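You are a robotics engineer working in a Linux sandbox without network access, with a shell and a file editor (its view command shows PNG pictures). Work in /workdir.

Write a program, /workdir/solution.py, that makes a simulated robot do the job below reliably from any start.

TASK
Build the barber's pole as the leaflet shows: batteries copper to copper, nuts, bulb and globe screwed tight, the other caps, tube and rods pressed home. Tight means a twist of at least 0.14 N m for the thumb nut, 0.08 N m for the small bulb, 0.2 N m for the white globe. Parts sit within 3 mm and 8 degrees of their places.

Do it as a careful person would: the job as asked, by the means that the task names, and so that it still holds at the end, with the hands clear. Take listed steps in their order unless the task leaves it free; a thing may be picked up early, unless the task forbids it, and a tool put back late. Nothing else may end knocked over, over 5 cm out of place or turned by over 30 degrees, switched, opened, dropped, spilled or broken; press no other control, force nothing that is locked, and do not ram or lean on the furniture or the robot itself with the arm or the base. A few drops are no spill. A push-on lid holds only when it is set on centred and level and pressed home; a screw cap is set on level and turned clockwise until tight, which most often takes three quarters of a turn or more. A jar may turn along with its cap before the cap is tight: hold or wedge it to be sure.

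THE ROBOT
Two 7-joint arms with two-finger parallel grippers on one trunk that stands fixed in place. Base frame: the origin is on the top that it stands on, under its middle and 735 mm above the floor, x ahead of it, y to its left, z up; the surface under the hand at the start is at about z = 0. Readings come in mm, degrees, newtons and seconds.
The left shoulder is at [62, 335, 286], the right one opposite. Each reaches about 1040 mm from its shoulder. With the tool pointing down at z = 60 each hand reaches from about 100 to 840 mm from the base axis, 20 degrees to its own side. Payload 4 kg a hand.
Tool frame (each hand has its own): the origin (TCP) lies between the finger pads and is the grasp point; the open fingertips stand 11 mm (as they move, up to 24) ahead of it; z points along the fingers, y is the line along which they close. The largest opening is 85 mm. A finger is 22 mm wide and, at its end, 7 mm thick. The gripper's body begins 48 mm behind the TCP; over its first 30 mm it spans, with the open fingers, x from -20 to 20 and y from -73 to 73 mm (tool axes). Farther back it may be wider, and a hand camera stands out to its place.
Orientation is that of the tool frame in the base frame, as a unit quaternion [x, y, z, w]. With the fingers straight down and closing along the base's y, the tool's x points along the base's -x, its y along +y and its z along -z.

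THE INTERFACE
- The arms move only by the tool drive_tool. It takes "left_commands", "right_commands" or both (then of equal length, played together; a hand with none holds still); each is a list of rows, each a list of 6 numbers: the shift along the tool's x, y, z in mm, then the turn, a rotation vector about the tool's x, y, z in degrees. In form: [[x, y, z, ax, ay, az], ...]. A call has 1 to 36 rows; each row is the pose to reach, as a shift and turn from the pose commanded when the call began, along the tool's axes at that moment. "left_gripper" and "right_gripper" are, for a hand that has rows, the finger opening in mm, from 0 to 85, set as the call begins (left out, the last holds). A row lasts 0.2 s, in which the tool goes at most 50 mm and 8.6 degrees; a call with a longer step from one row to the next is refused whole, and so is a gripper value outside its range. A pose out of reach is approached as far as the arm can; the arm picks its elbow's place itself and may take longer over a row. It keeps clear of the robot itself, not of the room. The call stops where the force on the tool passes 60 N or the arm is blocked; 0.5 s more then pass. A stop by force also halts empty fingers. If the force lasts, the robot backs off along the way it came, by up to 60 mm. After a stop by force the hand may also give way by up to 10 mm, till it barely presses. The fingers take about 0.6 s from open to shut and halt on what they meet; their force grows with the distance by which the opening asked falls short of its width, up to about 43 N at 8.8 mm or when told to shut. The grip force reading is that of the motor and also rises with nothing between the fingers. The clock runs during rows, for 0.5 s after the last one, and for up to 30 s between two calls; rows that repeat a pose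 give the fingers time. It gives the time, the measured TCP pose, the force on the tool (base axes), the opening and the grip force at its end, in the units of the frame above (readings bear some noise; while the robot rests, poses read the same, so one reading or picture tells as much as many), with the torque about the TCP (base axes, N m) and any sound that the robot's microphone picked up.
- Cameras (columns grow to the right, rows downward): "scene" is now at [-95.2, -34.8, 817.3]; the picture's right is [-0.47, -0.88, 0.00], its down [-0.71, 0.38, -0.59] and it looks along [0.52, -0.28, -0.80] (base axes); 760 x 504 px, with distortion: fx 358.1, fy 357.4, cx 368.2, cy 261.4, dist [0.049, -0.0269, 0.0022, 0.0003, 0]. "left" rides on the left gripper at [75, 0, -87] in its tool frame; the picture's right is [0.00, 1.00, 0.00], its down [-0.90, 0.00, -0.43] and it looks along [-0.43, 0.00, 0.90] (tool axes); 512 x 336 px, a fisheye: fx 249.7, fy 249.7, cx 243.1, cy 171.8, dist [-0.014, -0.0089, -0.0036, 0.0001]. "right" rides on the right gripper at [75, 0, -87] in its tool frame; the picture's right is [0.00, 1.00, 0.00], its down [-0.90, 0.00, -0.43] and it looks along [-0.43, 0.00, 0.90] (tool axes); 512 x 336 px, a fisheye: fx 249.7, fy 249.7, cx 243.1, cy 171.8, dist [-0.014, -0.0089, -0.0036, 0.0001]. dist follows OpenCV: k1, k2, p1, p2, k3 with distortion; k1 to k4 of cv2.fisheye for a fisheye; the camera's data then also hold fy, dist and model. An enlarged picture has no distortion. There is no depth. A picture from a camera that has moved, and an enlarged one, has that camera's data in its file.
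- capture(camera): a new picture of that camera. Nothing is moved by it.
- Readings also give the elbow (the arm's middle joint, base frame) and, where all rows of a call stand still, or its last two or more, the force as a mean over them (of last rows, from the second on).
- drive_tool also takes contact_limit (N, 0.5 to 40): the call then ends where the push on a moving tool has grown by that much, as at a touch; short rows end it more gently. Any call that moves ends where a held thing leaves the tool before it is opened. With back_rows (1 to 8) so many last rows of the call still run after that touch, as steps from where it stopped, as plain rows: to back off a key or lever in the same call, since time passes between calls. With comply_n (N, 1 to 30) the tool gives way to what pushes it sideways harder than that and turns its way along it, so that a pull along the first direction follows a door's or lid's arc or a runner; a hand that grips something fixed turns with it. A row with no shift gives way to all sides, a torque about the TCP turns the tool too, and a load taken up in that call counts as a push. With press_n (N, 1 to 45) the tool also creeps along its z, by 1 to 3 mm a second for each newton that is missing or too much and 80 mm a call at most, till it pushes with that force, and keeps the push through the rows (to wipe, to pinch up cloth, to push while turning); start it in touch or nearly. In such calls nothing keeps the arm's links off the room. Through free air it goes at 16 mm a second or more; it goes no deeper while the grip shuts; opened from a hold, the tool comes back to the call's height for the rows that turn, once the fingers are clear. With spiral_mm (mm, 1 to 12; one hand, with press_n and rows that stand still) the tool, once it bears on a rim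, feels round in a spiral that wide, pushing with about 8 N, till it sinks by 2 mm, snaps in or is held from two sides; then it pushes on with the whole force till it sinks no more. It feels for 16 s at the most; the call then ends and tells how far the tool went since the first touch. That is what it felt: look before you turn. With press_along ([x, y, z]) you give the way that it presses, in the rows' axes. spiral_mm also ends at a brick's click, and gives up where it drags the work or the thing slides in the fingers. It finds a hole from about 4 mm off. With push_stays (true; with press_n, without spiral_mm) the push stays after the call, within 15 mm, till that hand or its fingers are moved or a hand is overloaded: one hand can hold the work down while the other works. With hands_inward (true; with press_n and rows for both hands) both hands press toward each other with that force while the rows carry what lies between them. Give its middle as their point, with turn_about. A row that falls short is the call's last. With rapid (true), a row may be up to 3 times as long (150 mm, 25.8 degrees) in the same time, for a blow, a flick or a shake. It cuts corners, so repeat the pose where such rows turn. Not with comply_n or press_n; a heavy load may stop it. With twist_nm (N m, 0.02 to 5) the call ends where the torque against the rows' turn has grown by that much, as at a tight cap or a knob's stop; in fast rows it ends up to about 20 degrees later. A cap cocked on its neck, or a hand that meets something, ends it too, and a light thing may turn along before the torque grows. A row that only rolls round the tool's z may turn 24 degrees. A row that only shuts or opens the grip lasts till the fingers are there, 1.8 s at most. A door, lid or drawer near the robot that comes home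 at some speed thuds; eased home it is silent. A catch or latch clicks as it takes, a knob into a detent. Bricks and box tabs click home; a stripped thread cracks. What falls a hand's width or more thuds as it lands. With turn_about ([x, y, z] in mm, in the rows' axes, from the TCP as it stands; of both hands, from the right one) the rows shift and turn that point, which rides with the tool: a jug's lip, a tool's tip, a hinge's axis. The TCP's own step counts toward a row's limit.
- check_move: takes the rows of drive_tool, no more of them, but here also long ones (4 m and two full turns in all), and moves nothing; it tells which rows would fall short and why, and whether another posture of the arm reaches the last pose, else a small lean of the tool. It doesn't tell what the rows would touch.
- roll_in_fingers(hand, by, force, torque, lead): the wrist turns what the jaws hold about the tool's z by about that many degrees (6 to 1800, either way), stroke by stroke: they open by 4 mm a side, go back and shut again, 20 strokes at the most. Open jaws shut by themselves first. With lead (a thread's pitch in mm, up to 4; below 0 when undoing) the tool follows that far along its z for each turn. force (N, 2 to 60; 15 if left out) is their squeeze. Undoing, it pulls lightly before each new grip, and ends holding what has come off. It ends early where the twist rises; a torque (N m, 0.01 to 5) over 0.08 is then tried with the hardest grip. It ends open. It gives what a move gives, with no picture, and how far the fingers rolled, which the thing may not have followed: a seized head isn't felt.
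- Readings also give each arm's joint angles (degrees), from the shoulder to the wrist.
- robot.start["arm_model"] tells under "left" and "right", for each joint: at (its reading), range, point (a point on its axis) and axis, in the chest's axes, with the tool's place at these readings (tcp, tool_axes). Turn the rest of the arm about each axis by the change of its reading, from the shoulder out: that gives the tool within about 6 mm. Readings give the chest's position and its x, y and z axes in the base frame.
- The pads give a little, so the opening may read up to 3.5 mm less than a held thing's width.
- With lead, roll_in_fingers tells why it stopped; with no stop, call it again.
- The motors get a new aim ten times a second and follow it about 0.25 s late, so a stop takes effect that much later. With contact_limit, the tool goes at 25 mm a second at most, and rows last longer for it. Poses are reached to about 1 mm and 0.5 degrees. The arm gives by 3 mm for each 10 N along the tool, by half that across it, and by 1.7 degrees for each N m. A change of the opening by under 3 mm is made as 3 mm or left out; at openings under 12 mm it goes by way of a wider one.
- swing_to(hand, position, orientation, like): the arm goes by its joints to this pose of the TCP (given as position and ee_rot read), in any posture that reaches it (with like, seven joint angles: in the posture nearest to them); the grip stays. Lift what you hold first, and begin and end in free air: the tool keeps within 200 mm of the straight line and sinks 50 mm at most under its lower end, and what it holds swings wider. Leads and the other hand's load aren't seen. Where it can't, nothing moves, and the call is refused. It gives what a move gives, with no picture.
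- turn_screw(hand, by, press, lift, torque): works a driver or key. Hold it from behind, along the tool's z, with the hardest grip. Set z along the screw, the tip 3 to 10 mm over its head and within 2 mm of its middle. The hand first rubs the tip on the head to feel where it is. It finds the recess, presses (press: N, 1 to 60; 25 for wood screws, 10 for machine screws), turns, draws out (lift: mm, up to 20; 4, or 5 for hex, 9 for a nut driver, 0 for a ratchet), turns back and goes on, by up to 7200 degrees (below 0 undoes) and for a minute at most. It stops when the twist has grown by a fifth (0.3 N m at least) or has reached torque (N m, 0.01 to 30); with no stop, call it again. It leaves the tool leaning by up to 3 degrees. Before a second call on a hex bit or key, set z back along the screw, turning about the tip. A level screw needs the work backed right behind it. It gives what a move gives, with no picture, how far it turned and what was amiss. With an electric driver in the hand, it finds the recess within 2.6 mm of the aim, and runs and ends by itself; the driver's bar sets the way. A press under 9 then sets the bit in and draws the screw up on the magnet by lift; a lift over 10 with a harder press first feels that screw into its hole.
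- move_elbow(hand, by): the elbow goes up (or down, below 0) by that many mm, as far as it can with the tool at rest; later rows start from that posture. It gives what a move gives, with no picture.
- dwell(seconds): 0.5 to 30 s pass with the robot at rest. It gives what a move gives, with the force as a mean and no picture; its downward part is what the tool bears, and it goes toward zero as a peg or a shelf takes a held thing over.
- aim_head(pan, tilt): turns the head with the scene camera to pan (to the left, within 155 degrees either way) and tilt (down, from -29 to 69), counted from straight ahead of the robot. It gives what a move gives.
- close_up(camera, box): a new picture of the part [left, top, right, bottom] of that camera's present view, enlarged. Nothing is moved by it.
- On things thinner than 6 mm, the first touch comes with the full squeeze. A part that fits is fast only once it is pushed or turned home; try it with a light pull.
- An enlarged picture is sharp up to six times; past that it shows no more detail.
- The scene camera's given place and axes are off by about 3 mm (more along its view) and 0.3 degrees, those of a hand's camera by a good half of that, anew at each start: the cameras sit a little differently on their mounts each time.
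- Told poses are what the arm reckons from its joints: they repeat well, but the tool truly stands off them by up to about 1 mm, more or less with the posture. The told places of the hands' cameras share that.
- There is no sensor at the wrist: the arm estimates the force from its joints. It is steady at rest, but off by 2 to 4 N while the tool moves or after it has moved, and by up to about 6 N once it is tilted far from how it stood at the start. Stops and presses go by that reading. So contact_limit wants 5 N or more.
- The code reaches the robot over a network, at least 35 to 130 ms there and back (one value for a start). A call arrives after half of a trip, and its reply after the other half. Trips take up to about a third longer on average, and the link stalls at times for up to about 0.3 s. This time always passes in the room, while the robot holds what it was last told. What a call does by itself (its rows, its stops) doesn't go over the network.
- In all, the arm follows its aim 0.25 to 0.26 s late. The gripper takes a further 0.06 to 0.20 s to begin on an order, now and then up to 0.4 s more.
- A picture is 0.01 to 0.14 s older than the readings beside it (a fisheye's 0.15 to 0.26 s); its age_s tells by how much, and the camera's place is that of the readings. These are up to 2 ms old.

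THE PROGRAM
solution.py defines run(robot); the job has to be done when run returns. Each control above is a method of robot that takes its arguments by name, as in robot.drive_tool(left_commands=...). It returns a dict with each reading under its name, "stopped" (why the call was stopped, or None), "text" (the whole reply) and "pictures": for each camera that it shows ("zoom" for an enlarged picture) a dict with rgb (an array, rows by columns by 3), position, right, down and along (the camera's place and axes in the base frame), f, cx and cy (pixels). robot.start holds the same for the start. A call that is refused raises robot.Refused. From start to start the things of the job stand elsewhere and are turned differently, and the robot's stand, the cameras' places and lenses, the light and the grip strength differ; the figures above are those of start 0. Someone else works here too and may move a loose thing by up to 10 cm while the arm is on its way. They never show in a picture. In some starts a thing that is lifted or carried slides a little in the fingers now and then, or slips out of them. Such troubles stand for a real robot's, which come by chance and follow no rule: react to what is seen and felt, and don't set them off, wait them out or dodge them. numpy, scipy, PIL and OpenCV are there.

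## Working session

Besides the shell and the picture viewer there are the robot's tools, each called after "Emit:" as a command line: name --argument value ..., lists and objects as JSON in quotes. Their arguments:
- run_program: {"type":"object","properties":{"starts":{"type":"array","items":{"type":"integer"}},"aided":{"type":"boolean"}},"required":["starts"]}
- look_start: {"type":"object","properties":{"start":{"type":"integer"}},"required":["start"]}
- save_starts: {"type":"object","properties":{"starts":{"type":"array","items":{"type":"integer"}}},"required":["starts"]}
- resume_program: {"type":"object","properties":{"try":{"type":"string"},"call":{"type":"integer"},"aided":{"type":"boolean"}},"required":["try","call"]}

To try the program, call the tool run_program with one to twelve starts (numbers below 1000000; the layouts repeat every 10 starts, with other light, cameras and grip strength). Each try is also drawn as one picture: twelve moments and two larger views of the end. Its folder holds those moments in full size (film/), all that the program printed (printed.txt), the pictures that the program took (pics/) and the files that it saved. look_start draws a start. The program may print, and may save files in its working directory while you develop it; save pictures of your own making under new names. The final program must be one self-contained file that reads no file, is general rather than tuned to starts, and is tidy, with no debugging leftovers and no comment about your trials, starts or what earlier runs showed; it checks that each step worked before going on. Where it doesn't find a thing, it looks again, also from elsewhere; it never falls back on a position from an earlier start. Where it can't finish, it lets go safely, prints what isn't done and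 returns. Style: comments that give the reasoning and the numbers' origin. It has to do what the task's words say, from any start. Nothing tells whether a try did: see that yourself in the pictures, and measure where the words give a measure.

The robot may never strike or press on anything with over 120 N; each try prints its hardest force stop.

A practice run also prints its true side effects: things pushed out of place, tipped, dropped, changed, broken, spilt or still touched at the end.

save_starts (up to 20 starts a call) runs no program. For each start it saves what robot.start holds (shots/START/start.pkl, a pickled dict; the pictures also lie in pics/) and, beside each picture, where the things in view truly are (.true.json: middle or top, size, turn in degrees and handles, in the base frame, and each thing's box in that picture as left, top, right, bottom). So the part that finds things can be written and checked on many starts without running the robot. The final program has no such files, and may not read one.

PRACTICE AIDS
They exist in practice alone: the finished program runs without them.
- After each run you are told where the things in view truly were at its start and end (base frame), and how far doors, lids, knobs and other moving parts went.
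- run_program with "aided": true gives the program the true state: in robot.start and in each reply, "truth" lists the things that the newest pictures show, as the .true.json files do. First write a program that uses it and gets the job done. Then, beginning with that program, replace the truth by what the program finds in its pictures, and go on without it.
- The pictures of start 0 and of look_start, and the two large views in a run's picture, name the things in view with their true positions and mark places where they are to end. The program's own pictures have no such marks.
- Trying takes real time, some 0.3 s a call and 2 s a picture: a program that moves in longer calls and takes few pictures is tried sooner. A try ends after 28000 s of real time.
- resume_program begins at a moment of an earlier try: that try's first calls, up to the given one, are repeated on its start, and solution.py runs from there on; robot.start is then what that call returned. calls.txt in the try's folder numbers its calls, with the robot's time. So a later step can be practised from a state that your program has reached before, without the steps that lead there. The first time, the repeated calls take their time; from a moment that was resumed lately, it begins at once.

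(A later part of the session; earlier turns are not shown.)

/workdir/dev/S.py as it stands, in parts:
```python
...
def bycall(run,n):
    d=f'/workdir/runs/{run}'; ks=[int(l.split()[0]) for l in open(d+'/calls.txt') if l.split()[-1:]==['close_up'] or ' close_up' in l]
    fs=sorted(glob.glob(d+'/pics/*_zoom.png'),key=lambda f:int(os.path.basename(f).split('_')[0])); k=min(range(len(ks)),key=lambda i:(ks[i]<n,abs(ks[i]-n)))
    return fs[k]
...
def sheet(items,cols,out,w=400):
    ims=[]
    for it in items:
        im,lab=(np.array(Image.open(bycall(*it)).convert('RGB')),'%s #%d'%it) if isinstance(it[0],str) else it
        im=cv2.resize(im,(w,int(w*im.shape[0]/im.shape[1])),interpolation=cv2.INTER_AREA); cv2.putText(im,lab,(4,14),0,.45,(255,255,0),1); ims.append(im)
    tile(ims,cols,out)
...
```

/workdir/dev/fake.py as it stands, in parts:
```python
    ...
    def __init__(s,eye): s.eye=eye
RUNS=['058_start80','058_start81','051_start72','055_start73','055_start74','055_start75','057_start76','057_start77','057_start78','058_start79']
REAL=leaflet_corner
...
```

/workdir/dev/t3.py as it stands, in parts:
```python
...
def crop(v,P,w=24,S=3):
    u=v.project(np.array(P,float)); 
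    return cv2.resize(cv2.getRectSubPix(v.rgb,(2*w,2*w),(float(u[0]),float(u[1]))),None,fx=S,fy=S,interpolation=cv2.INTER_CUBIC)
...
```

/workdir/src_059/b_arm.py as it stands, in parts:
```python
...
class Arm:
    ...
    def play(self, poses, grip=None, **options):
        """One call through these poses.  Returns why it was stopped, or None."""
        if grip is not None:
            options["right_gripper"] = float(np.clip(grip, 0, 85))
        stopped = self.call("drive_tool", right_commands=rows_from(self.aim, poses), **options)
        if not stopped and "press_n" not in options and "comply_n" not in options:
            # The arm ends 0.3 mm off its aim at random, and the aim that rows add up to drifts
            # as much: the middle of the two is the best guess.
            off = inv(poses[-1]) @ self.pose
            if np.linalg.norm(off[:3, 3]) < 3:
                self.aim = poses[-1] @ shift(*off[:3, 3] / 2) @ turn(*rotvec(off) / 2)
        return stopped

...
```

Emit:
run_program --starts '[82,83,84,85]'

```text
start 82: the program ran to its end; ended at 1547 s after 714 calls; force stops 0; side effects: none; picture: runs/059_start82/film.png
truly, at the start (base frame, mm): iron pole foot middle [416.0, -204.0, 30.0], turned 128.0 degrees; gear motor middle [612.0, -236.0, 24.0], turned 131.0 degrees; round battery middle [635.0, -534.0, 19.0], turned 132.0 degrees; round battery middle [674.0, -499.0, 19.0], turned 132.0 degrees; red pole cover middle [556.0, -360.0, 23.0], turned 129.0 degrees; striped drum middle [263.0, -141.0, 70.0], turned 141.0 degrees; open sign middle [145.0, 96.0, 25.0], turned 127.0 degrees; thumb nut middle [600.0, -135.0, 7.0], turned 118.0 degrees; thumb nut middle [674.0, -192.0, 7.0], turned 142.0 degrees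; ribbed switch cap middle [312.0, 192.0, 8.0], turned 158.0 degrees; drive disc middle [816.0, -346.0, 15.0], turned 152.0 degrees; clear tube middle [190.0, -42.0, 80.0], turned 138.0 degrees; guard rod middle [154.0, -156.0, 92.0], turned 131.0 degrees; guard rod middle [127.0, -125.0, 92.0], turned 131.0 degrees; guard rod middle [101.0, -95.0, 92.0], turned 131.0 degrees; guard rod middle [75.0, -65.0, 92.0], turned 131.0 degrees
truly, at the end (base frame, mm): iron pole foot middle [417.0, -204.0, 30.0], turned 128.0 degrees; gear motor middle [416.0, -204.0, 36.0], turned 128.0 degrees; round battery middle [384.0, -228.0, 25.0], turned 128.0 degrees; round battery middle [450.0, -179.0, 25.0], turned -52.0 degrees; red pole cover middle [417.0, -204.0, 37.0], turned 127.0 degrees; striped drum middle [416.0, -204.0, 125.0], turned 117.0 degrees; open sign middle [469.0, -166.0, 66.0], turned 127.0 degrees; thumb nut middle [456.0, -254.0, 53.0], turned 89.0 degrees; thumb nut middle [378.0, -153.0, 53.0], turned 136.0 degrees; ribbed switch cap middle [366.0, -243.0, 54.0], turned 115.0 degrees; drive disc middle [416.0, -204.0, 66.0], turned 164.0 degrees; clear tube middle [418.0, -204.0, 126.0], turned 84.0 degrees; guard rod middle [372.0, -198.0, 132.0], turned -171.0 degrees; guard rod middle [411.0, -250.0, 132.0], turned 78.0 degrees; guard rod middle [463.0, -211.0, 132.0], turned 149.0 degrees; guard rod middle [424.0, -159.0, 132.0], turned 119.0 degrees
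In place: the battery.
In place: the battery.
In place: the motor.
In place: the red cover.
Tightened the thumb nut to 0.20 N m.
In place: the thumb nut.
Tightened the thumb nut to 0.20 N m.
In place: the thumb nut.
In place: the switch cap.
Trouble: the drive disc is no longer where it was.
In place: the drive disc.
In place: the striped drum.
In place: the clear tube.
In place: the guard rod.
In place: the guard rod.
In place: the guard rod.
In place: the guard rod.
In place: the blue top plate.
In place: the lamp holder.
Tightened the bulb to 0.17 N m.
In place: the bulb.
Tightened the white globe to 0.61 N m.
In place: the white globe.
In place: the brass finial.
In place: the sign.
The pole is built.

start 83: the program ran to its end; ended at 1832 s after 750 calls; force stops 0; side effects: none; picture: runs/059_start83/film.png
truly, at the start (base frame, mm): iron pole foot middle [406.0, -203.0, 30.0], turned 133.0 degrees; gear motor middle [640.0, -184.0, 24.0], turned 158.0 degrees; round battery middle [720.0, -504.0, 19.0], turned 153.0 degrees; round battery middle [743.0, -458.0, 19.0], turned 153.0 degrees; red pole cover middle [536.0, -370.0, 23.0], turned 136.0 degrees; striped drum middle [287.0, -300.0, 70.0], turned 159.0 degrees; open sign middle [206.0, 148.0, 25.0], turned 152.0 degrees; thumb nut middle [588.0, -220.0, 7.0], turned 102.0 degrees; thumb nut middle [623.0, -256.0, 7.0], turned 148.0 degrees; ribbed switch cap middle [271.0, 187.0, 8.0], turned 146.0 degrees; drive disc middle [723.0, -252.0, 15.0], turned 142.0 degrees; clear tube middle [171.0, -157.0, 80.0], turned 169.0 degrees; guard rod middle [148.0, 25.0, 92.0], turned 132.0 degrees; guard rod middle [121.0, 55.0, 92.0], turned 132.0 degrees; guard rod middle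 [94.0, 84.0, 92.0], turned 132.0 degrees; guard rod middle [67.0, 114.0, 92.0], turned 132.0 degrees
truly, at the end (base frame, mm): iron pole foot middle [411.0, -200.0, 30.0], turned 137.0 degrees; gear motor middle [411.0, -200.0, 36.0], turned 138.0 degrees; round battery middle [383.0, -230.0, 25.0], turned 137.0 degrees; round battery middle [440.0, -170.0, 25.0], turned -43.0 degrees; red pole cover middle [409.0, -200.0, 37.0], turned 137.0 degrees; striped drum middle [411.0, -200.0, 125.0], turned 166.0 degrees; open sign middle [453.0, -153.0, 66.0], turned 137.0 degrees; thumb nut middle [458.0, -243.0, 53.0], turned 127.0 degrees; thumb nut middle [364.0, -156.0, 53.0], turned 154.0 degrees; ribbed switch cap middle [366.0, -247.0, 54.0], turned 103.0 degrees; drive disc middle [411.0, -200.0, 66.0], turned 160.0 degrees; clear tube middle [409.0, -200.0, 126.0], turned 136.0 degrees; guard rod middle [363.0, -202.0, 132.0], turned 160.0 degrees; guard rod middle [411.0, -246.0, 132.0], turned 70.0 degrees; guard rod middle [455.0, -198.0, 132.0], turned 160.0 degrees; guard rod middle [407.0, -154.0, 132.0], turned 131.0 degrees
In place: the battery.
In place: the battery.
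In place: the motor.
Trouble: the red cover does not go into its place.
Trouble: the red cover does not go into its place.
In place: the red cover.
Tightened the thumb nut to 0.20 N m.
In place: the thumb nut.
Tightened the thumb nut to 0.20 N m.
In place: the thumb nut.
In place: the switch cap.
In place: the drive disc.
In place: the striped drum.
In place: the clear tube.
In place: the guard rod.
In place: the guard rod.
In place: the guard rod.
In place: the guard rod.
Trouble: the blue top plate is no longer where it was.
In place: the blue top plate.
In place: the lamp holder.
Tightened the bulb to 0.13 N m.
In place: the bulb.
Tightened the white globe to 0.35 N m.
In place: the white globe.
In place: the brass finial.
In place: the sign.
The pole is built.

start 84: the program ran to its end; ended at 1951 s after 940 calls; force stops 0; side effects: none; picture: runs/059_start84/film.png
truly, at the start (base frame, mm): iron pole foot middle [412.0, -197.0, 30.0], turned 141.0 degrees; gear motor middle [552.0, -117.0, 24.0], turned 124.0 degrees; round battery middle [656.0, -542.0, 19.0], turned 130.0 degrees; round battery middle [696.0, -509.0, 19.0], turned 130.0 degrees; red pole cover middle [543.0, -394.0, 23.0], turned 126.0 degrees; striped drum middle [258.0, -115.0, 70.0], turned 129.0 degrees; open sign middle [216.0, 158.0, 25.0], turned 135.0 degrees; thumb nut middle [678.0, -180.0, 7.0], turned 127.0 degrees; thumb nut middle [714.0, -379.0, 7.0], turned 112.0 degrees; ribbed switch cap middle [279.0, 202.0, 8.0], turned 139.0 degrees; drive disc middle [752.0, -327.0, 15.0], turned 170.0 degrees; clear tube middle [171.0, -139.0, 80.0], turned 123.0 degrees; guard rod middle [180.0, -17.0, 92.0], turned 129.0 degrees; guard rod middle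 [155.0, 14.0, 92.0], turned 129.0 degrees; guard rod middle [130.0, 46.0, 92.0], turned 129.0 degrees; guard rod middle [105.0, 77.0, 92.0], turned 129.0 degrees
truly, at the end (base frame, mm): iron pole foot middle [411.0, -197.0, 30.0], turned 141.0 degrees; gear motor middle [411.0, -197.0, 36.0], turned 141.0 degrees; round battery middle [385.0, -229.0, 25.0], turned 141.0 degrees; round battery middle [437.0, -165.0, 25.0], turned -39.0 degrees; red pole cover middle [412.0, -197.0, 37.0], turned 141.0 degrees; striped drum middle [411.0, -197.0, 125.0], turned 99.0 degrees; open sign middle [452.0, -147.0, 66.0], turned 141.0 degrees; thumb nut middle [461.0, -237.0, 53.0], turned 108.0 degrees; thumb nut middle [362.0, -157.0, 53.0], turned 121.0 degrees; ribbed switch cap middle [371.0, -247.0, 54.0], turned 58.0 degrees; drive disc middle [411.0, -197.0, 66.0], turned -166.0 degrees; clear tube middle [412.0, -197.0, 126.0], turned 92.0 degrees; guard rod middle [366.0, -202.0, 132.0], turned 139.0 degrees; guard rod middle [416.0, -243.0, 132.0], turned 79.0 degrees; guard rod middle [457.0, -192.0, 132.0], turned 169.0 degrees; guard rod middle [407.0, -151.0, 132.0], turned 149.0 degrees
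In place: the battery.
In place: the battery.
In place: the motor.
In place: the red cover.
Tightened the thumb nut to 0.20 N m.
In place: the thumb nut.
Tightened the thumb nut to 0.20 N m.
In place: the thumb nut.
In place: the switch cap.
Trouble: the drive disc is no longer where it was.
In place: the drive disc.
In place: the striped drum.
In place: the clear tube.
In place: the guard rod.
In place: the guard rod.
In place: the guard rod.
In place: the guard rod.
In place: the blue top plate.
Trouble: the lamp holder slipped out of the fingers.
Trouble: the lamp holder does not snap in.
Trouble: the lamp holder does not go into its place.
In place: the lamp holder.
Tightened the bulb to 0.15 N m.
In place: the bulb.
Tightened the white globe to 0.35 N m.
In place: the white globe.
In place: the brass finial.
In place: the sign.
The pole is built.

start 85: the program ran to its end; ended at 1681 s after 860 calls; force stops 0; side effects: none; picture: runs/059_start85/film.png
truly, at the start (base frame, mm): iron pole foot middle [480.0, -215.0, 30.0], turned 134.0 degrees; gear motor middle [644.0, -173.0, 24.0], turned 170.0 degrees; round battery middle [759.0, -495.0, 19.0], turned 131.0 degrees; round battery middle [798.0, -461.0, 19.0], turned 131.0 degrees; red pole cover middle [607.0, -406.0, 23.0], turned 126.0 degrees; striped drum middle [305.0, -330.0, 70.0], turned 125.0 degrees; open sign middle [104.0, 40.0, 25.0], turned 158.0 degrees; thumb nut middle [681.0, -255.0, 7.0], turned 144.0 degrees; thumb nut middle [722.0, -214.0, 7.0], turned 123.0 degrees; ribbed switch cap middle [270.0, 125.0, 8.0], turned 160.0 degrees; drive disc middle [730.0, -326.0, 15.0], turned 174.0 degrees; clear tube middle [265.0, -243.0, 80.0], turned 149.0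 degrees; guard rod middle [164.0, -161.0, 92.0], turned 131.0 degrees; guard rod middle [138.0, -131.0, 92.0], turned 131.0 degrees; guard rod middle [112.0, -101.0, 92.0], turned 131.0 degrees; guard rod middle [86.0, -70.0, 92.0], turned 131.0 degrees
truly, at the end (base frame, mm): iron pole foot middle [480.0, -215.0, 30.0], turned 133.0 degrees; gear motor middle [480.0, -215.0, 36.0], turned 133.0 degrees; round battery middle [510.0, -187.0, 25.0], turned -47.0 degrees; round battery middle [449.0, -243.0, 25.0], turned 133.0 degrees; red pole cover middle [479.0, -215.0, 37.0], turned 134.0 degrees; striped drum middle [480.0, -215.0, 125.0], turned 139.0 degrees; open sign middle [526.0, -171.0, 66.0], turned 134.0 degrees; thumb nut middle [524.0, -262.0, 53.0], turned 134.0 degrees; thumb nut middle [436.0, -169.0, 53.0], turned 116.0 degrees; ribbed switch cap middle [433.0, -260.0, 54.0], turned 104.0 degrees; drive disc middle [480.0, -215.0, 66.0], turned -168.0 degrees; clear tube middle [479.0, -215.0, 126.0], turned 148.0 degrees; guard rod middle [434.0, -214.0, 132.0], turned -176.0 degrees; guard rod middle [478.0, -261.0, 132.0], turned 45.0 degrees; guard rod middle [525.0, -217.0, 132.0], turned 4.0 degrees; guard rod middle [481.0, -169.0, 132.0], turned 20.0 degrees
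In place: the battery.
In place: the battery.
In place: the motor.
Trouble: the red cover is no longer where it was.
In place: the red cover.
Tightened the thumb nut to 0.20 N m.
In place: the thumb nut.
Tightened the thumb nut to 0.20 N m.
In place: the thumb nut.
In place: the switch cap.
In place: the drive disc.
In place: the striped drum.
In place: the clear tube.
In place: the guard rod.
In place: the guard rod.
In place: the guard rod.
In place: the guard rod.
In place: the blue top plate.
In place: the lamp holder.
Tightened the bulb to 0.12 N m.
In place: the bulb.
Trouble: the white globe does not come tight.
Tightened the white globe to 0.40 N m.
In place: the white globe.
In place: the brass finial.
In place: the sign.
The pole is built.
```

```bash
cd /workdir; for r in runs/059*; do echo $r $(stat -c %y $r/solution.py | cut -c12-19) $(tail -1 $r/calls.txt | cut -c1-20) $(stat -c %y $r | cut -c12-19); done; cat /tmp/s3.txt /tmp/s4.txt | cut -c1-230; python - <<'E'
from PIL import Image
ims=[Image.open(f'/workdir/runs/{r}/film.png').crop((0,600,1280,1000)) for r in ('058_start81','059_start82','059_start83','059_start84','059_start85')]
o=Image.new('RGB',(1280,2000)); [o.paste(im,(0,400*k)) for k,im in enumerate(ims)]; o.save('/tmp/ends.png')
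E
```

```text
runs/059_start82 18:06:47 714 1547.4 s drive_t 19:12:55
runs/059_start83 18:06:40 750 1831.7 s drive_t 19:32:07
runs/059_start84 18:06:47 940 1950.7 s drive_t 19:34:47
runs/059_start85 18:06:47 860 1680.7 s drive_t 19:23:35
drop L 1 k 2 motor 108 [ 333. -358.] -119 gap 22 r 272 easel [-41.  33.] Trouble('the hand cannot get at the motor') []
drop L 1 k 9 clear tube 90 [ 238. -309.] 148 gap 42 r 177 easel [-144.    0.] Trouble('the fingers did not get hold of the clear tube') [' aside to [ 559. -418.] 68']
drop L 2 k 8 striped drum 90 [586. -97.] 110 gap 86 r 575 easel [ -4. 410.] Trouble('the fingers did not get hold of the striped drum') []
drop L 1 k 8 striped drum 90 [ 255. -381.] -116 gap 32 r 198 easel [-81. -39.] Trouble('the fingers did not get hold of the striped drum') [' aside to [ 538. -439.] 64']
drop L 3 k 8 striped drum 90 [ 283. -187.] -105 gap 15 r 266 easel [-160.   62.] Trouble('the fingers did not get hold of the striped drum') [' aside to [ 555. -174.] 95']
drop L 1 k 9 clear tube 90 [ 220. -312.] 66 gap 45 r 159 easel [-155.  -14.] Trouble('the fingers did not get hold of the clear tube') [' aside to [ 560. -334.] 66']
drop L 0 k 15 lamp holder 90 [ 328. -253.] 119 gap 12 r 278 easel [-112.  122.] Trouble('the hand cannot get at the lamp holder') []
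drop L 2 k 6 switch cap 90 [ 306. -213.] 156 gap 13 r 273 easel [-168.  155.] Trouble('the hand cannot get at the switch cap') []
drop L 7 k 8 striped drum 90 [ 219. -110.] -110 gap 10 r 274 easel [-230.  113.] Trouble('the fingers did not get hold of the striped drum') [' aside to [ 518. -140.] 90']
drop L 3 k 9 clear tube 90 [ 261. -183.] -86 gap 27 r 250 easel [-177.   48.] Trouble('the fingers did not get hold of the clear tube') [' aside to [ 576. -152.] 94']
drop L 3 k 15 lamp holder 90 [367. -85.] 16 gap 22 r 394 easel [-180.  192.] Trouble('the hand finds no free way') [' aside to [465. -50.] 116']
drop L 5 k 9 clear tube 90 [ 228. -323.] 67 gap 59 r 167 easel [-153.  -14.] Trouble('the fingers did not get hold of the clear tube') [' aside to [ 610. -402.] 67']
drop L 8 k 8 striped drum 90 [ 230. -311.] 43 gap 43 r 169 easel [-161.  -24.] Trouble('the fingers did not get hold of the striped drum') [' aside to [ 560. -346.] 63']
drop L 6 k 8 striped drum 90 [ 516. -244.] 63 gap 15 r 463 easel [-20. 209.] Trouble('the fingers did not get hold of the striped drum') [' aside to [ 557. -208.] 83']
drop L 1 k 6 switch cap 90 [ 340. -303.] 63 gap 10 r 280 easel [-75.  77.] Trouble('the hand cannot get at the switch cap') []
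drop L 1 k 1 battery 0.0 [ 337. -317.] -98 gap 6 r 276 easel [-67.  65.] Trouble('the hand cannot get at the battery') []
drop L 6 k 8 striped drum 90 [ 569. -231.] -171 gap 9 r 518 easel [ -3. 261.] Trouble('the fingers did not get hold of the striped drum') [' aside to [ 577. -230.] 89']
drop L 5 k 8 striped drum 90 [ 231. -397.] -98 gap 33 r 180 easel [-99. -65.] Trouble('the hand cannot get at the striped drum') []
drop L 0 k 9 clear tube 90 [ 319. -223.] 87 gap 9 r 281 easel [-140.  135.] Trouble('the fingers did not get hold of the clear tube') [' aside to [ 614. -249.] 87']
drop L 7 k 9 clear tube 90 [ 238. -192.] 113 gap 13 r 226 easel [-155.   73.] Trouble('the fingers did not get hold of the clear tube') [' aside to [ 527. -267.] 73']
drop 282 trials 20 bad
move L 2 k 2 motor 0.0 [ 539. -245.] 132 gap 7 r 485 easel [ 42. 262.] Trouble('the hand cannot get at the motor') []
move L 1 k 9 clear tube 0.0 [ 173. -322.] 0 gap 23 r 112 easel [-181.  -54.] Trouble('the camera cannot get over a place') []
move L 1 k 9 clear tube 0.0 [ 164. -340.] 0 gap 14 r 103 easel [-174.  -73.] Trouble('the camera cannot get over a place') []
move 417 trials 3 bad
```

View /tmp/ends.png

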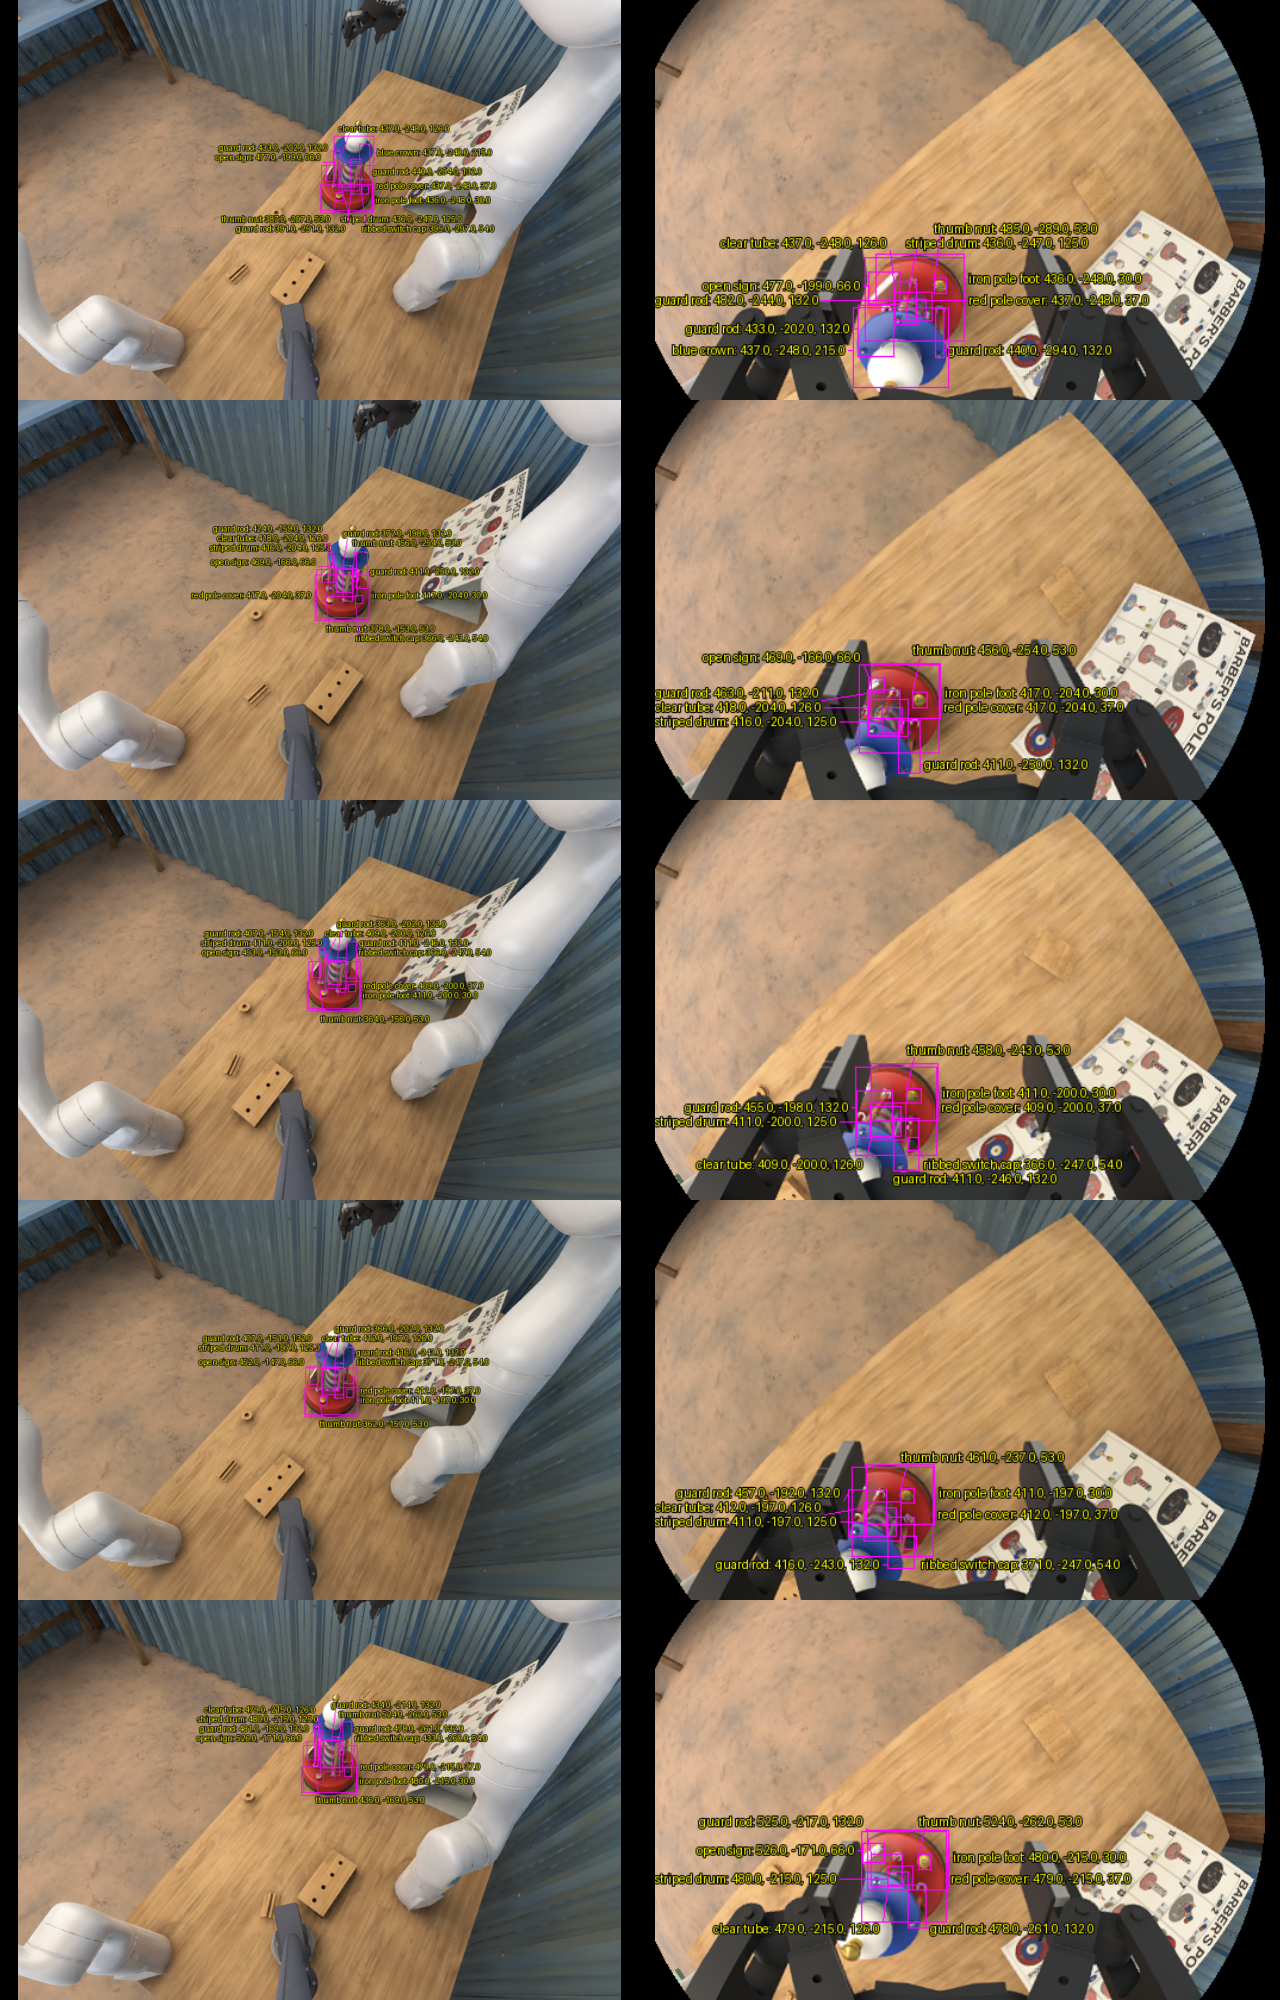

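```bash
cd /workdir/dev; cat > /tmp/a.py <<'E'
from S import *
import os
items=[]
for run in ('057_start76','057_start77','058_start81','059_start82','059_start83','059_start84','059_start85'):
    d=f'/workdir/runs/{run}'; fs=sorted(glob.glob(d+'/pics/*_zoom.png'),key=lambda f:int(os.path.basename(f).split('_')[0]))
    for f in fs[-15:][::2]: items.append((np.array(Image.open(f).convert('RGB')),run[-2:]+' '+os.path.basename(f)[:3]))
sheet(items,8,'/tmp/last.png',w=200)
run='059_start83'; d=f'/workdir/runs/{run}'
print(''.join(l for l in open(d+'/calls.txt') if 120<=int(l.split()[0])<=190).replace('\n',' | ').replace('drive_tool','D').replace(' s ',' '))
ks=[int(l.split()[0]) for l in open(d+'/calls.txt') if ' close_up' in l]
sheet([(run,k) for k in ks if 112<=k<=215][:24],6,'/tmp/83.png',w=266)
print(os.listdir(d+'/film'))
E
PYTHONPATH=.:$PYTHONPATH python /tmp/a.py
```

```text
120 274.4 D | 121 274.5 close_up | 122 276.7 D | 123 277.4 D | 124 278.7 D | 125 282.6 D | 126 299.6 D | 127 300.7 D | 128 301.5 D | 129 303.3 D | 130 314.1 D | 131 330.9 D | 132 331.6 D | 133 332.8 D | 134 336.1 D | 135 336.2 close_up | 136 339.5 D | 137 339.5 close_up | 138 342.8 D | 139 344.3 D | 140 361.3 D | 141 378.1 D | 142 378.2 close_up | 143 380.1 D | 144 381.4 D | 145 398.6 D | 146 415.4 D | 147 416.6 D | 148 417.9 D | 149 435.0 D | 150 451.8 D | 151 453.0 D | 152 459.1 D | 153 461.5 D | 154 462.5 D | 155 463.5 D | 156 466.3 D | 157 466.3 close_up | 158 469.2 D | 159 469.2 close_up | 160 474.9 D | 161 475.0 close_up | 162 478.4 D | 163 478.5 close_up | 164 481.8 D | 165 481.9 close_up | 166 483.9 D | 167 485.4 D | 168 485.5 close_up | 169 486.6 D | 170 491.7 D | 171 491.8 close_up | 172 495.1 D | 173 496.4 D | 174 513.4 D | 175 530.2 D | 176 530.3 close_up | 177 532.3 D | 178 533.6 D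 | 179 550.8 D | 180 567.6 D | 181 568.3 D | 182 569.5 D | 183 571.0 D | 184 584.4 D | 185 585.4 D | 186 587.1 D | 187 587.3 close_up | 188 590.2 D | 189 590.3 close_up | 190 593.3 D | 
['03_173s.png', '01_47s.png', '11_1832s.png', '09_1386s.png', '05_415s.png', '07_853s.png', '00_0s.png', '02_116s.png', '04_247s.png', '06_615s.png', '08_1185s.png', '10_1623s.png']
```

View /tmp/last.png

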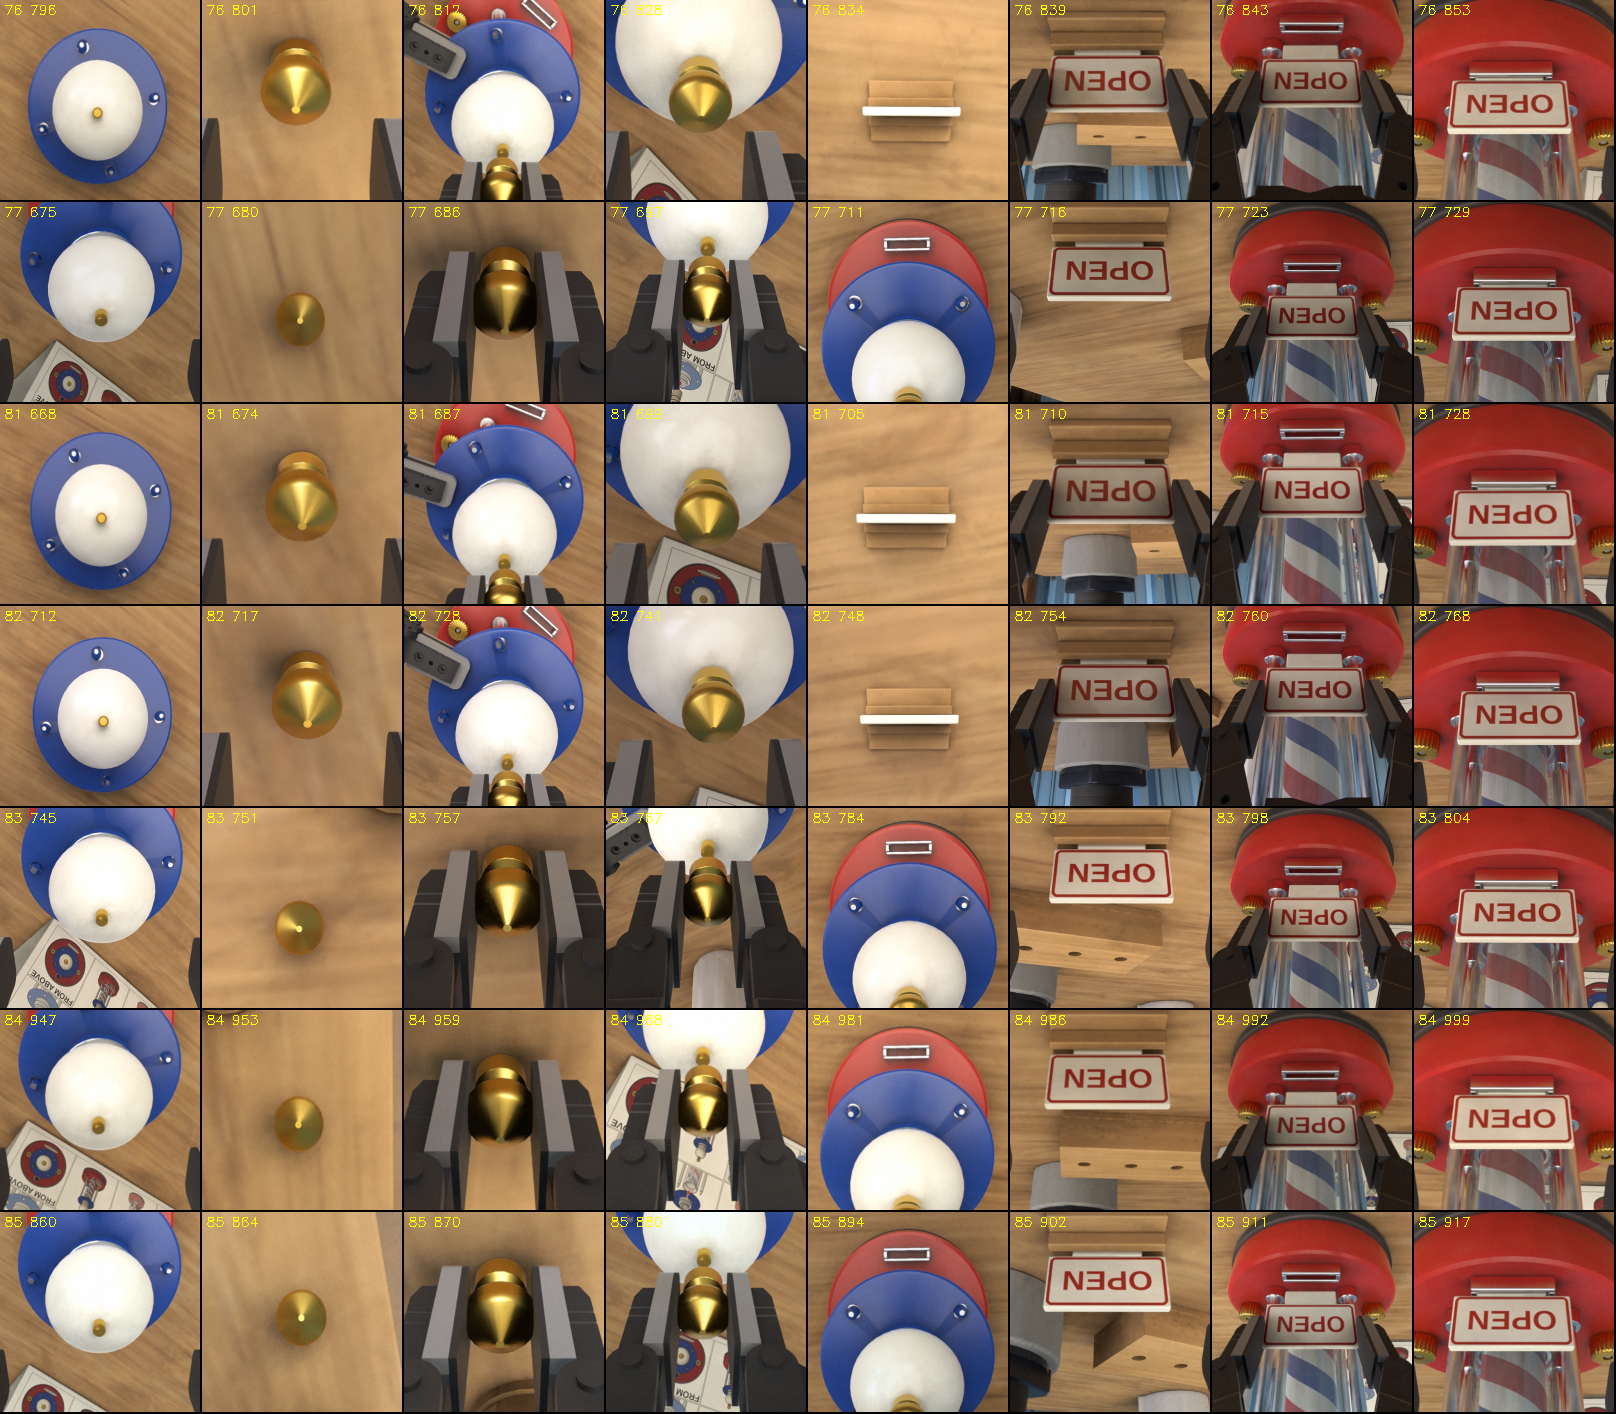

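View /tmp/83.png

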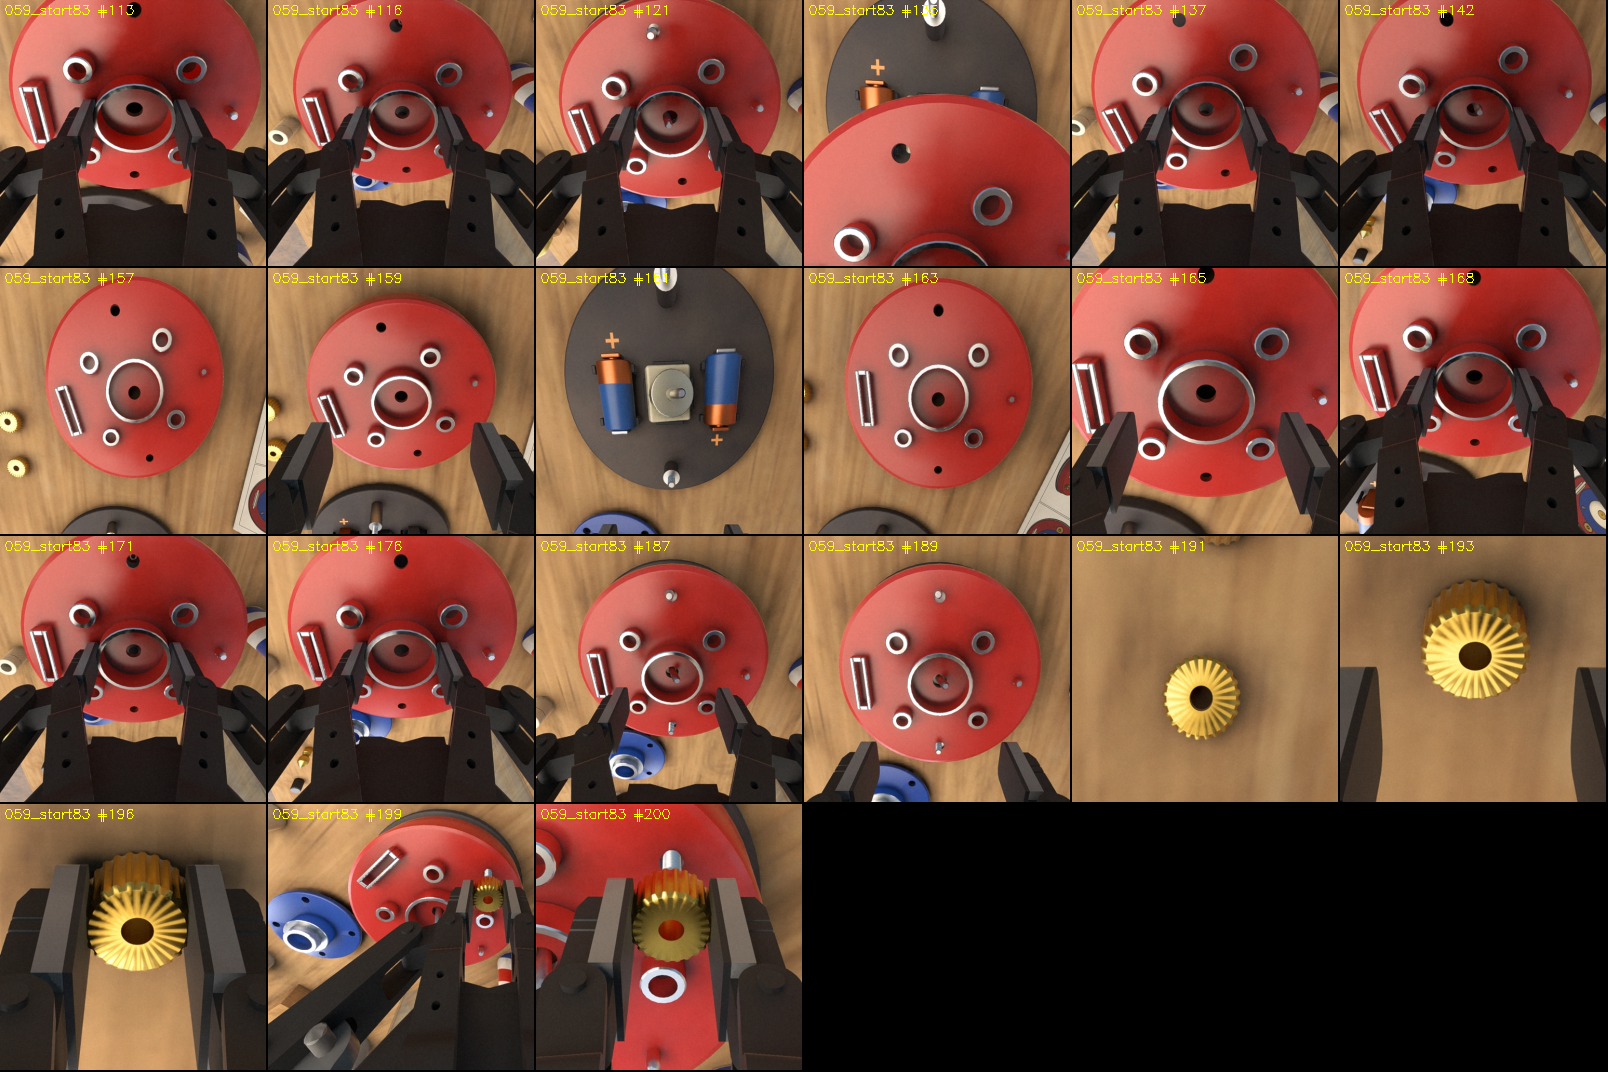

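```bash
cd /workdir; pkill -f sweep.py; for s in 82 83 84 85; do cmp solution.py runs/059_start$s/solution.py && echo same $s; done; grep -nE "open\(|\blog\(|pickle|json|truth|imwrite|\.save\(|TODO|\brep\(|\btru\(" solution.py | grep -v "np.log"; echo ---; grep -niE "\b(trial|earlier run|layout|start [0-9]+|run [0-9]+|practice)" solution.py; echo ---; grep -n "print(" solution.py; grep -n "^import\|^from" solution.py; python -c "
import importlib.util as u; s=u.spec_from_file_location('s','solution.py'); m=u.module_from_spec(s); s.loader.exec_module(m); print(m.run)"; grep -h "Tightened\|Trouble" runs/057_start7[67]/printed.txt
```

```text
same 82
same 83
same 84
same 85
---
---
282:                print("The elbow met something.")
2040:                print(f"Tightened {thing} to {tighten(thing, seat, afresh):.2f} N m.")
2043:        print(f"In place: {thing}.")
2074:                print(f"Trouble: {trouble}.")
2109:        print(f"Given up: {trouble}.  Not in place: {', '.join(seat.part.name for seat in todo)}.")
2111:        print("A part has popped, and may not be pressed home." if builder.loose() > 0 else "The pole is built.")
6:import contextlib
7:import copy
8:import itertools
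9:import math
11:import cv2
12:import numpy as np
13:from scipy.optimize import least_squares
14:from scipy.spatial.transform import Rotation
<function run at 0x7f3841b28ae0>
Tightened the thumb nut to 0.20 N m.
Tightened the thumb nut to 0.20 N m.
Trouble: the guard rod slipped out of the fingers.
Tightened the bulb to 0.12 N m.
Tightened the white globe to 0.63 N m.
Tightened the thumb nut to 0.20 N m.
Tightened the thumb nut to 0.20 N m.
Tightened the bulb to 0.19 N m.
Tightened the white globe to 0.47 N m.
```

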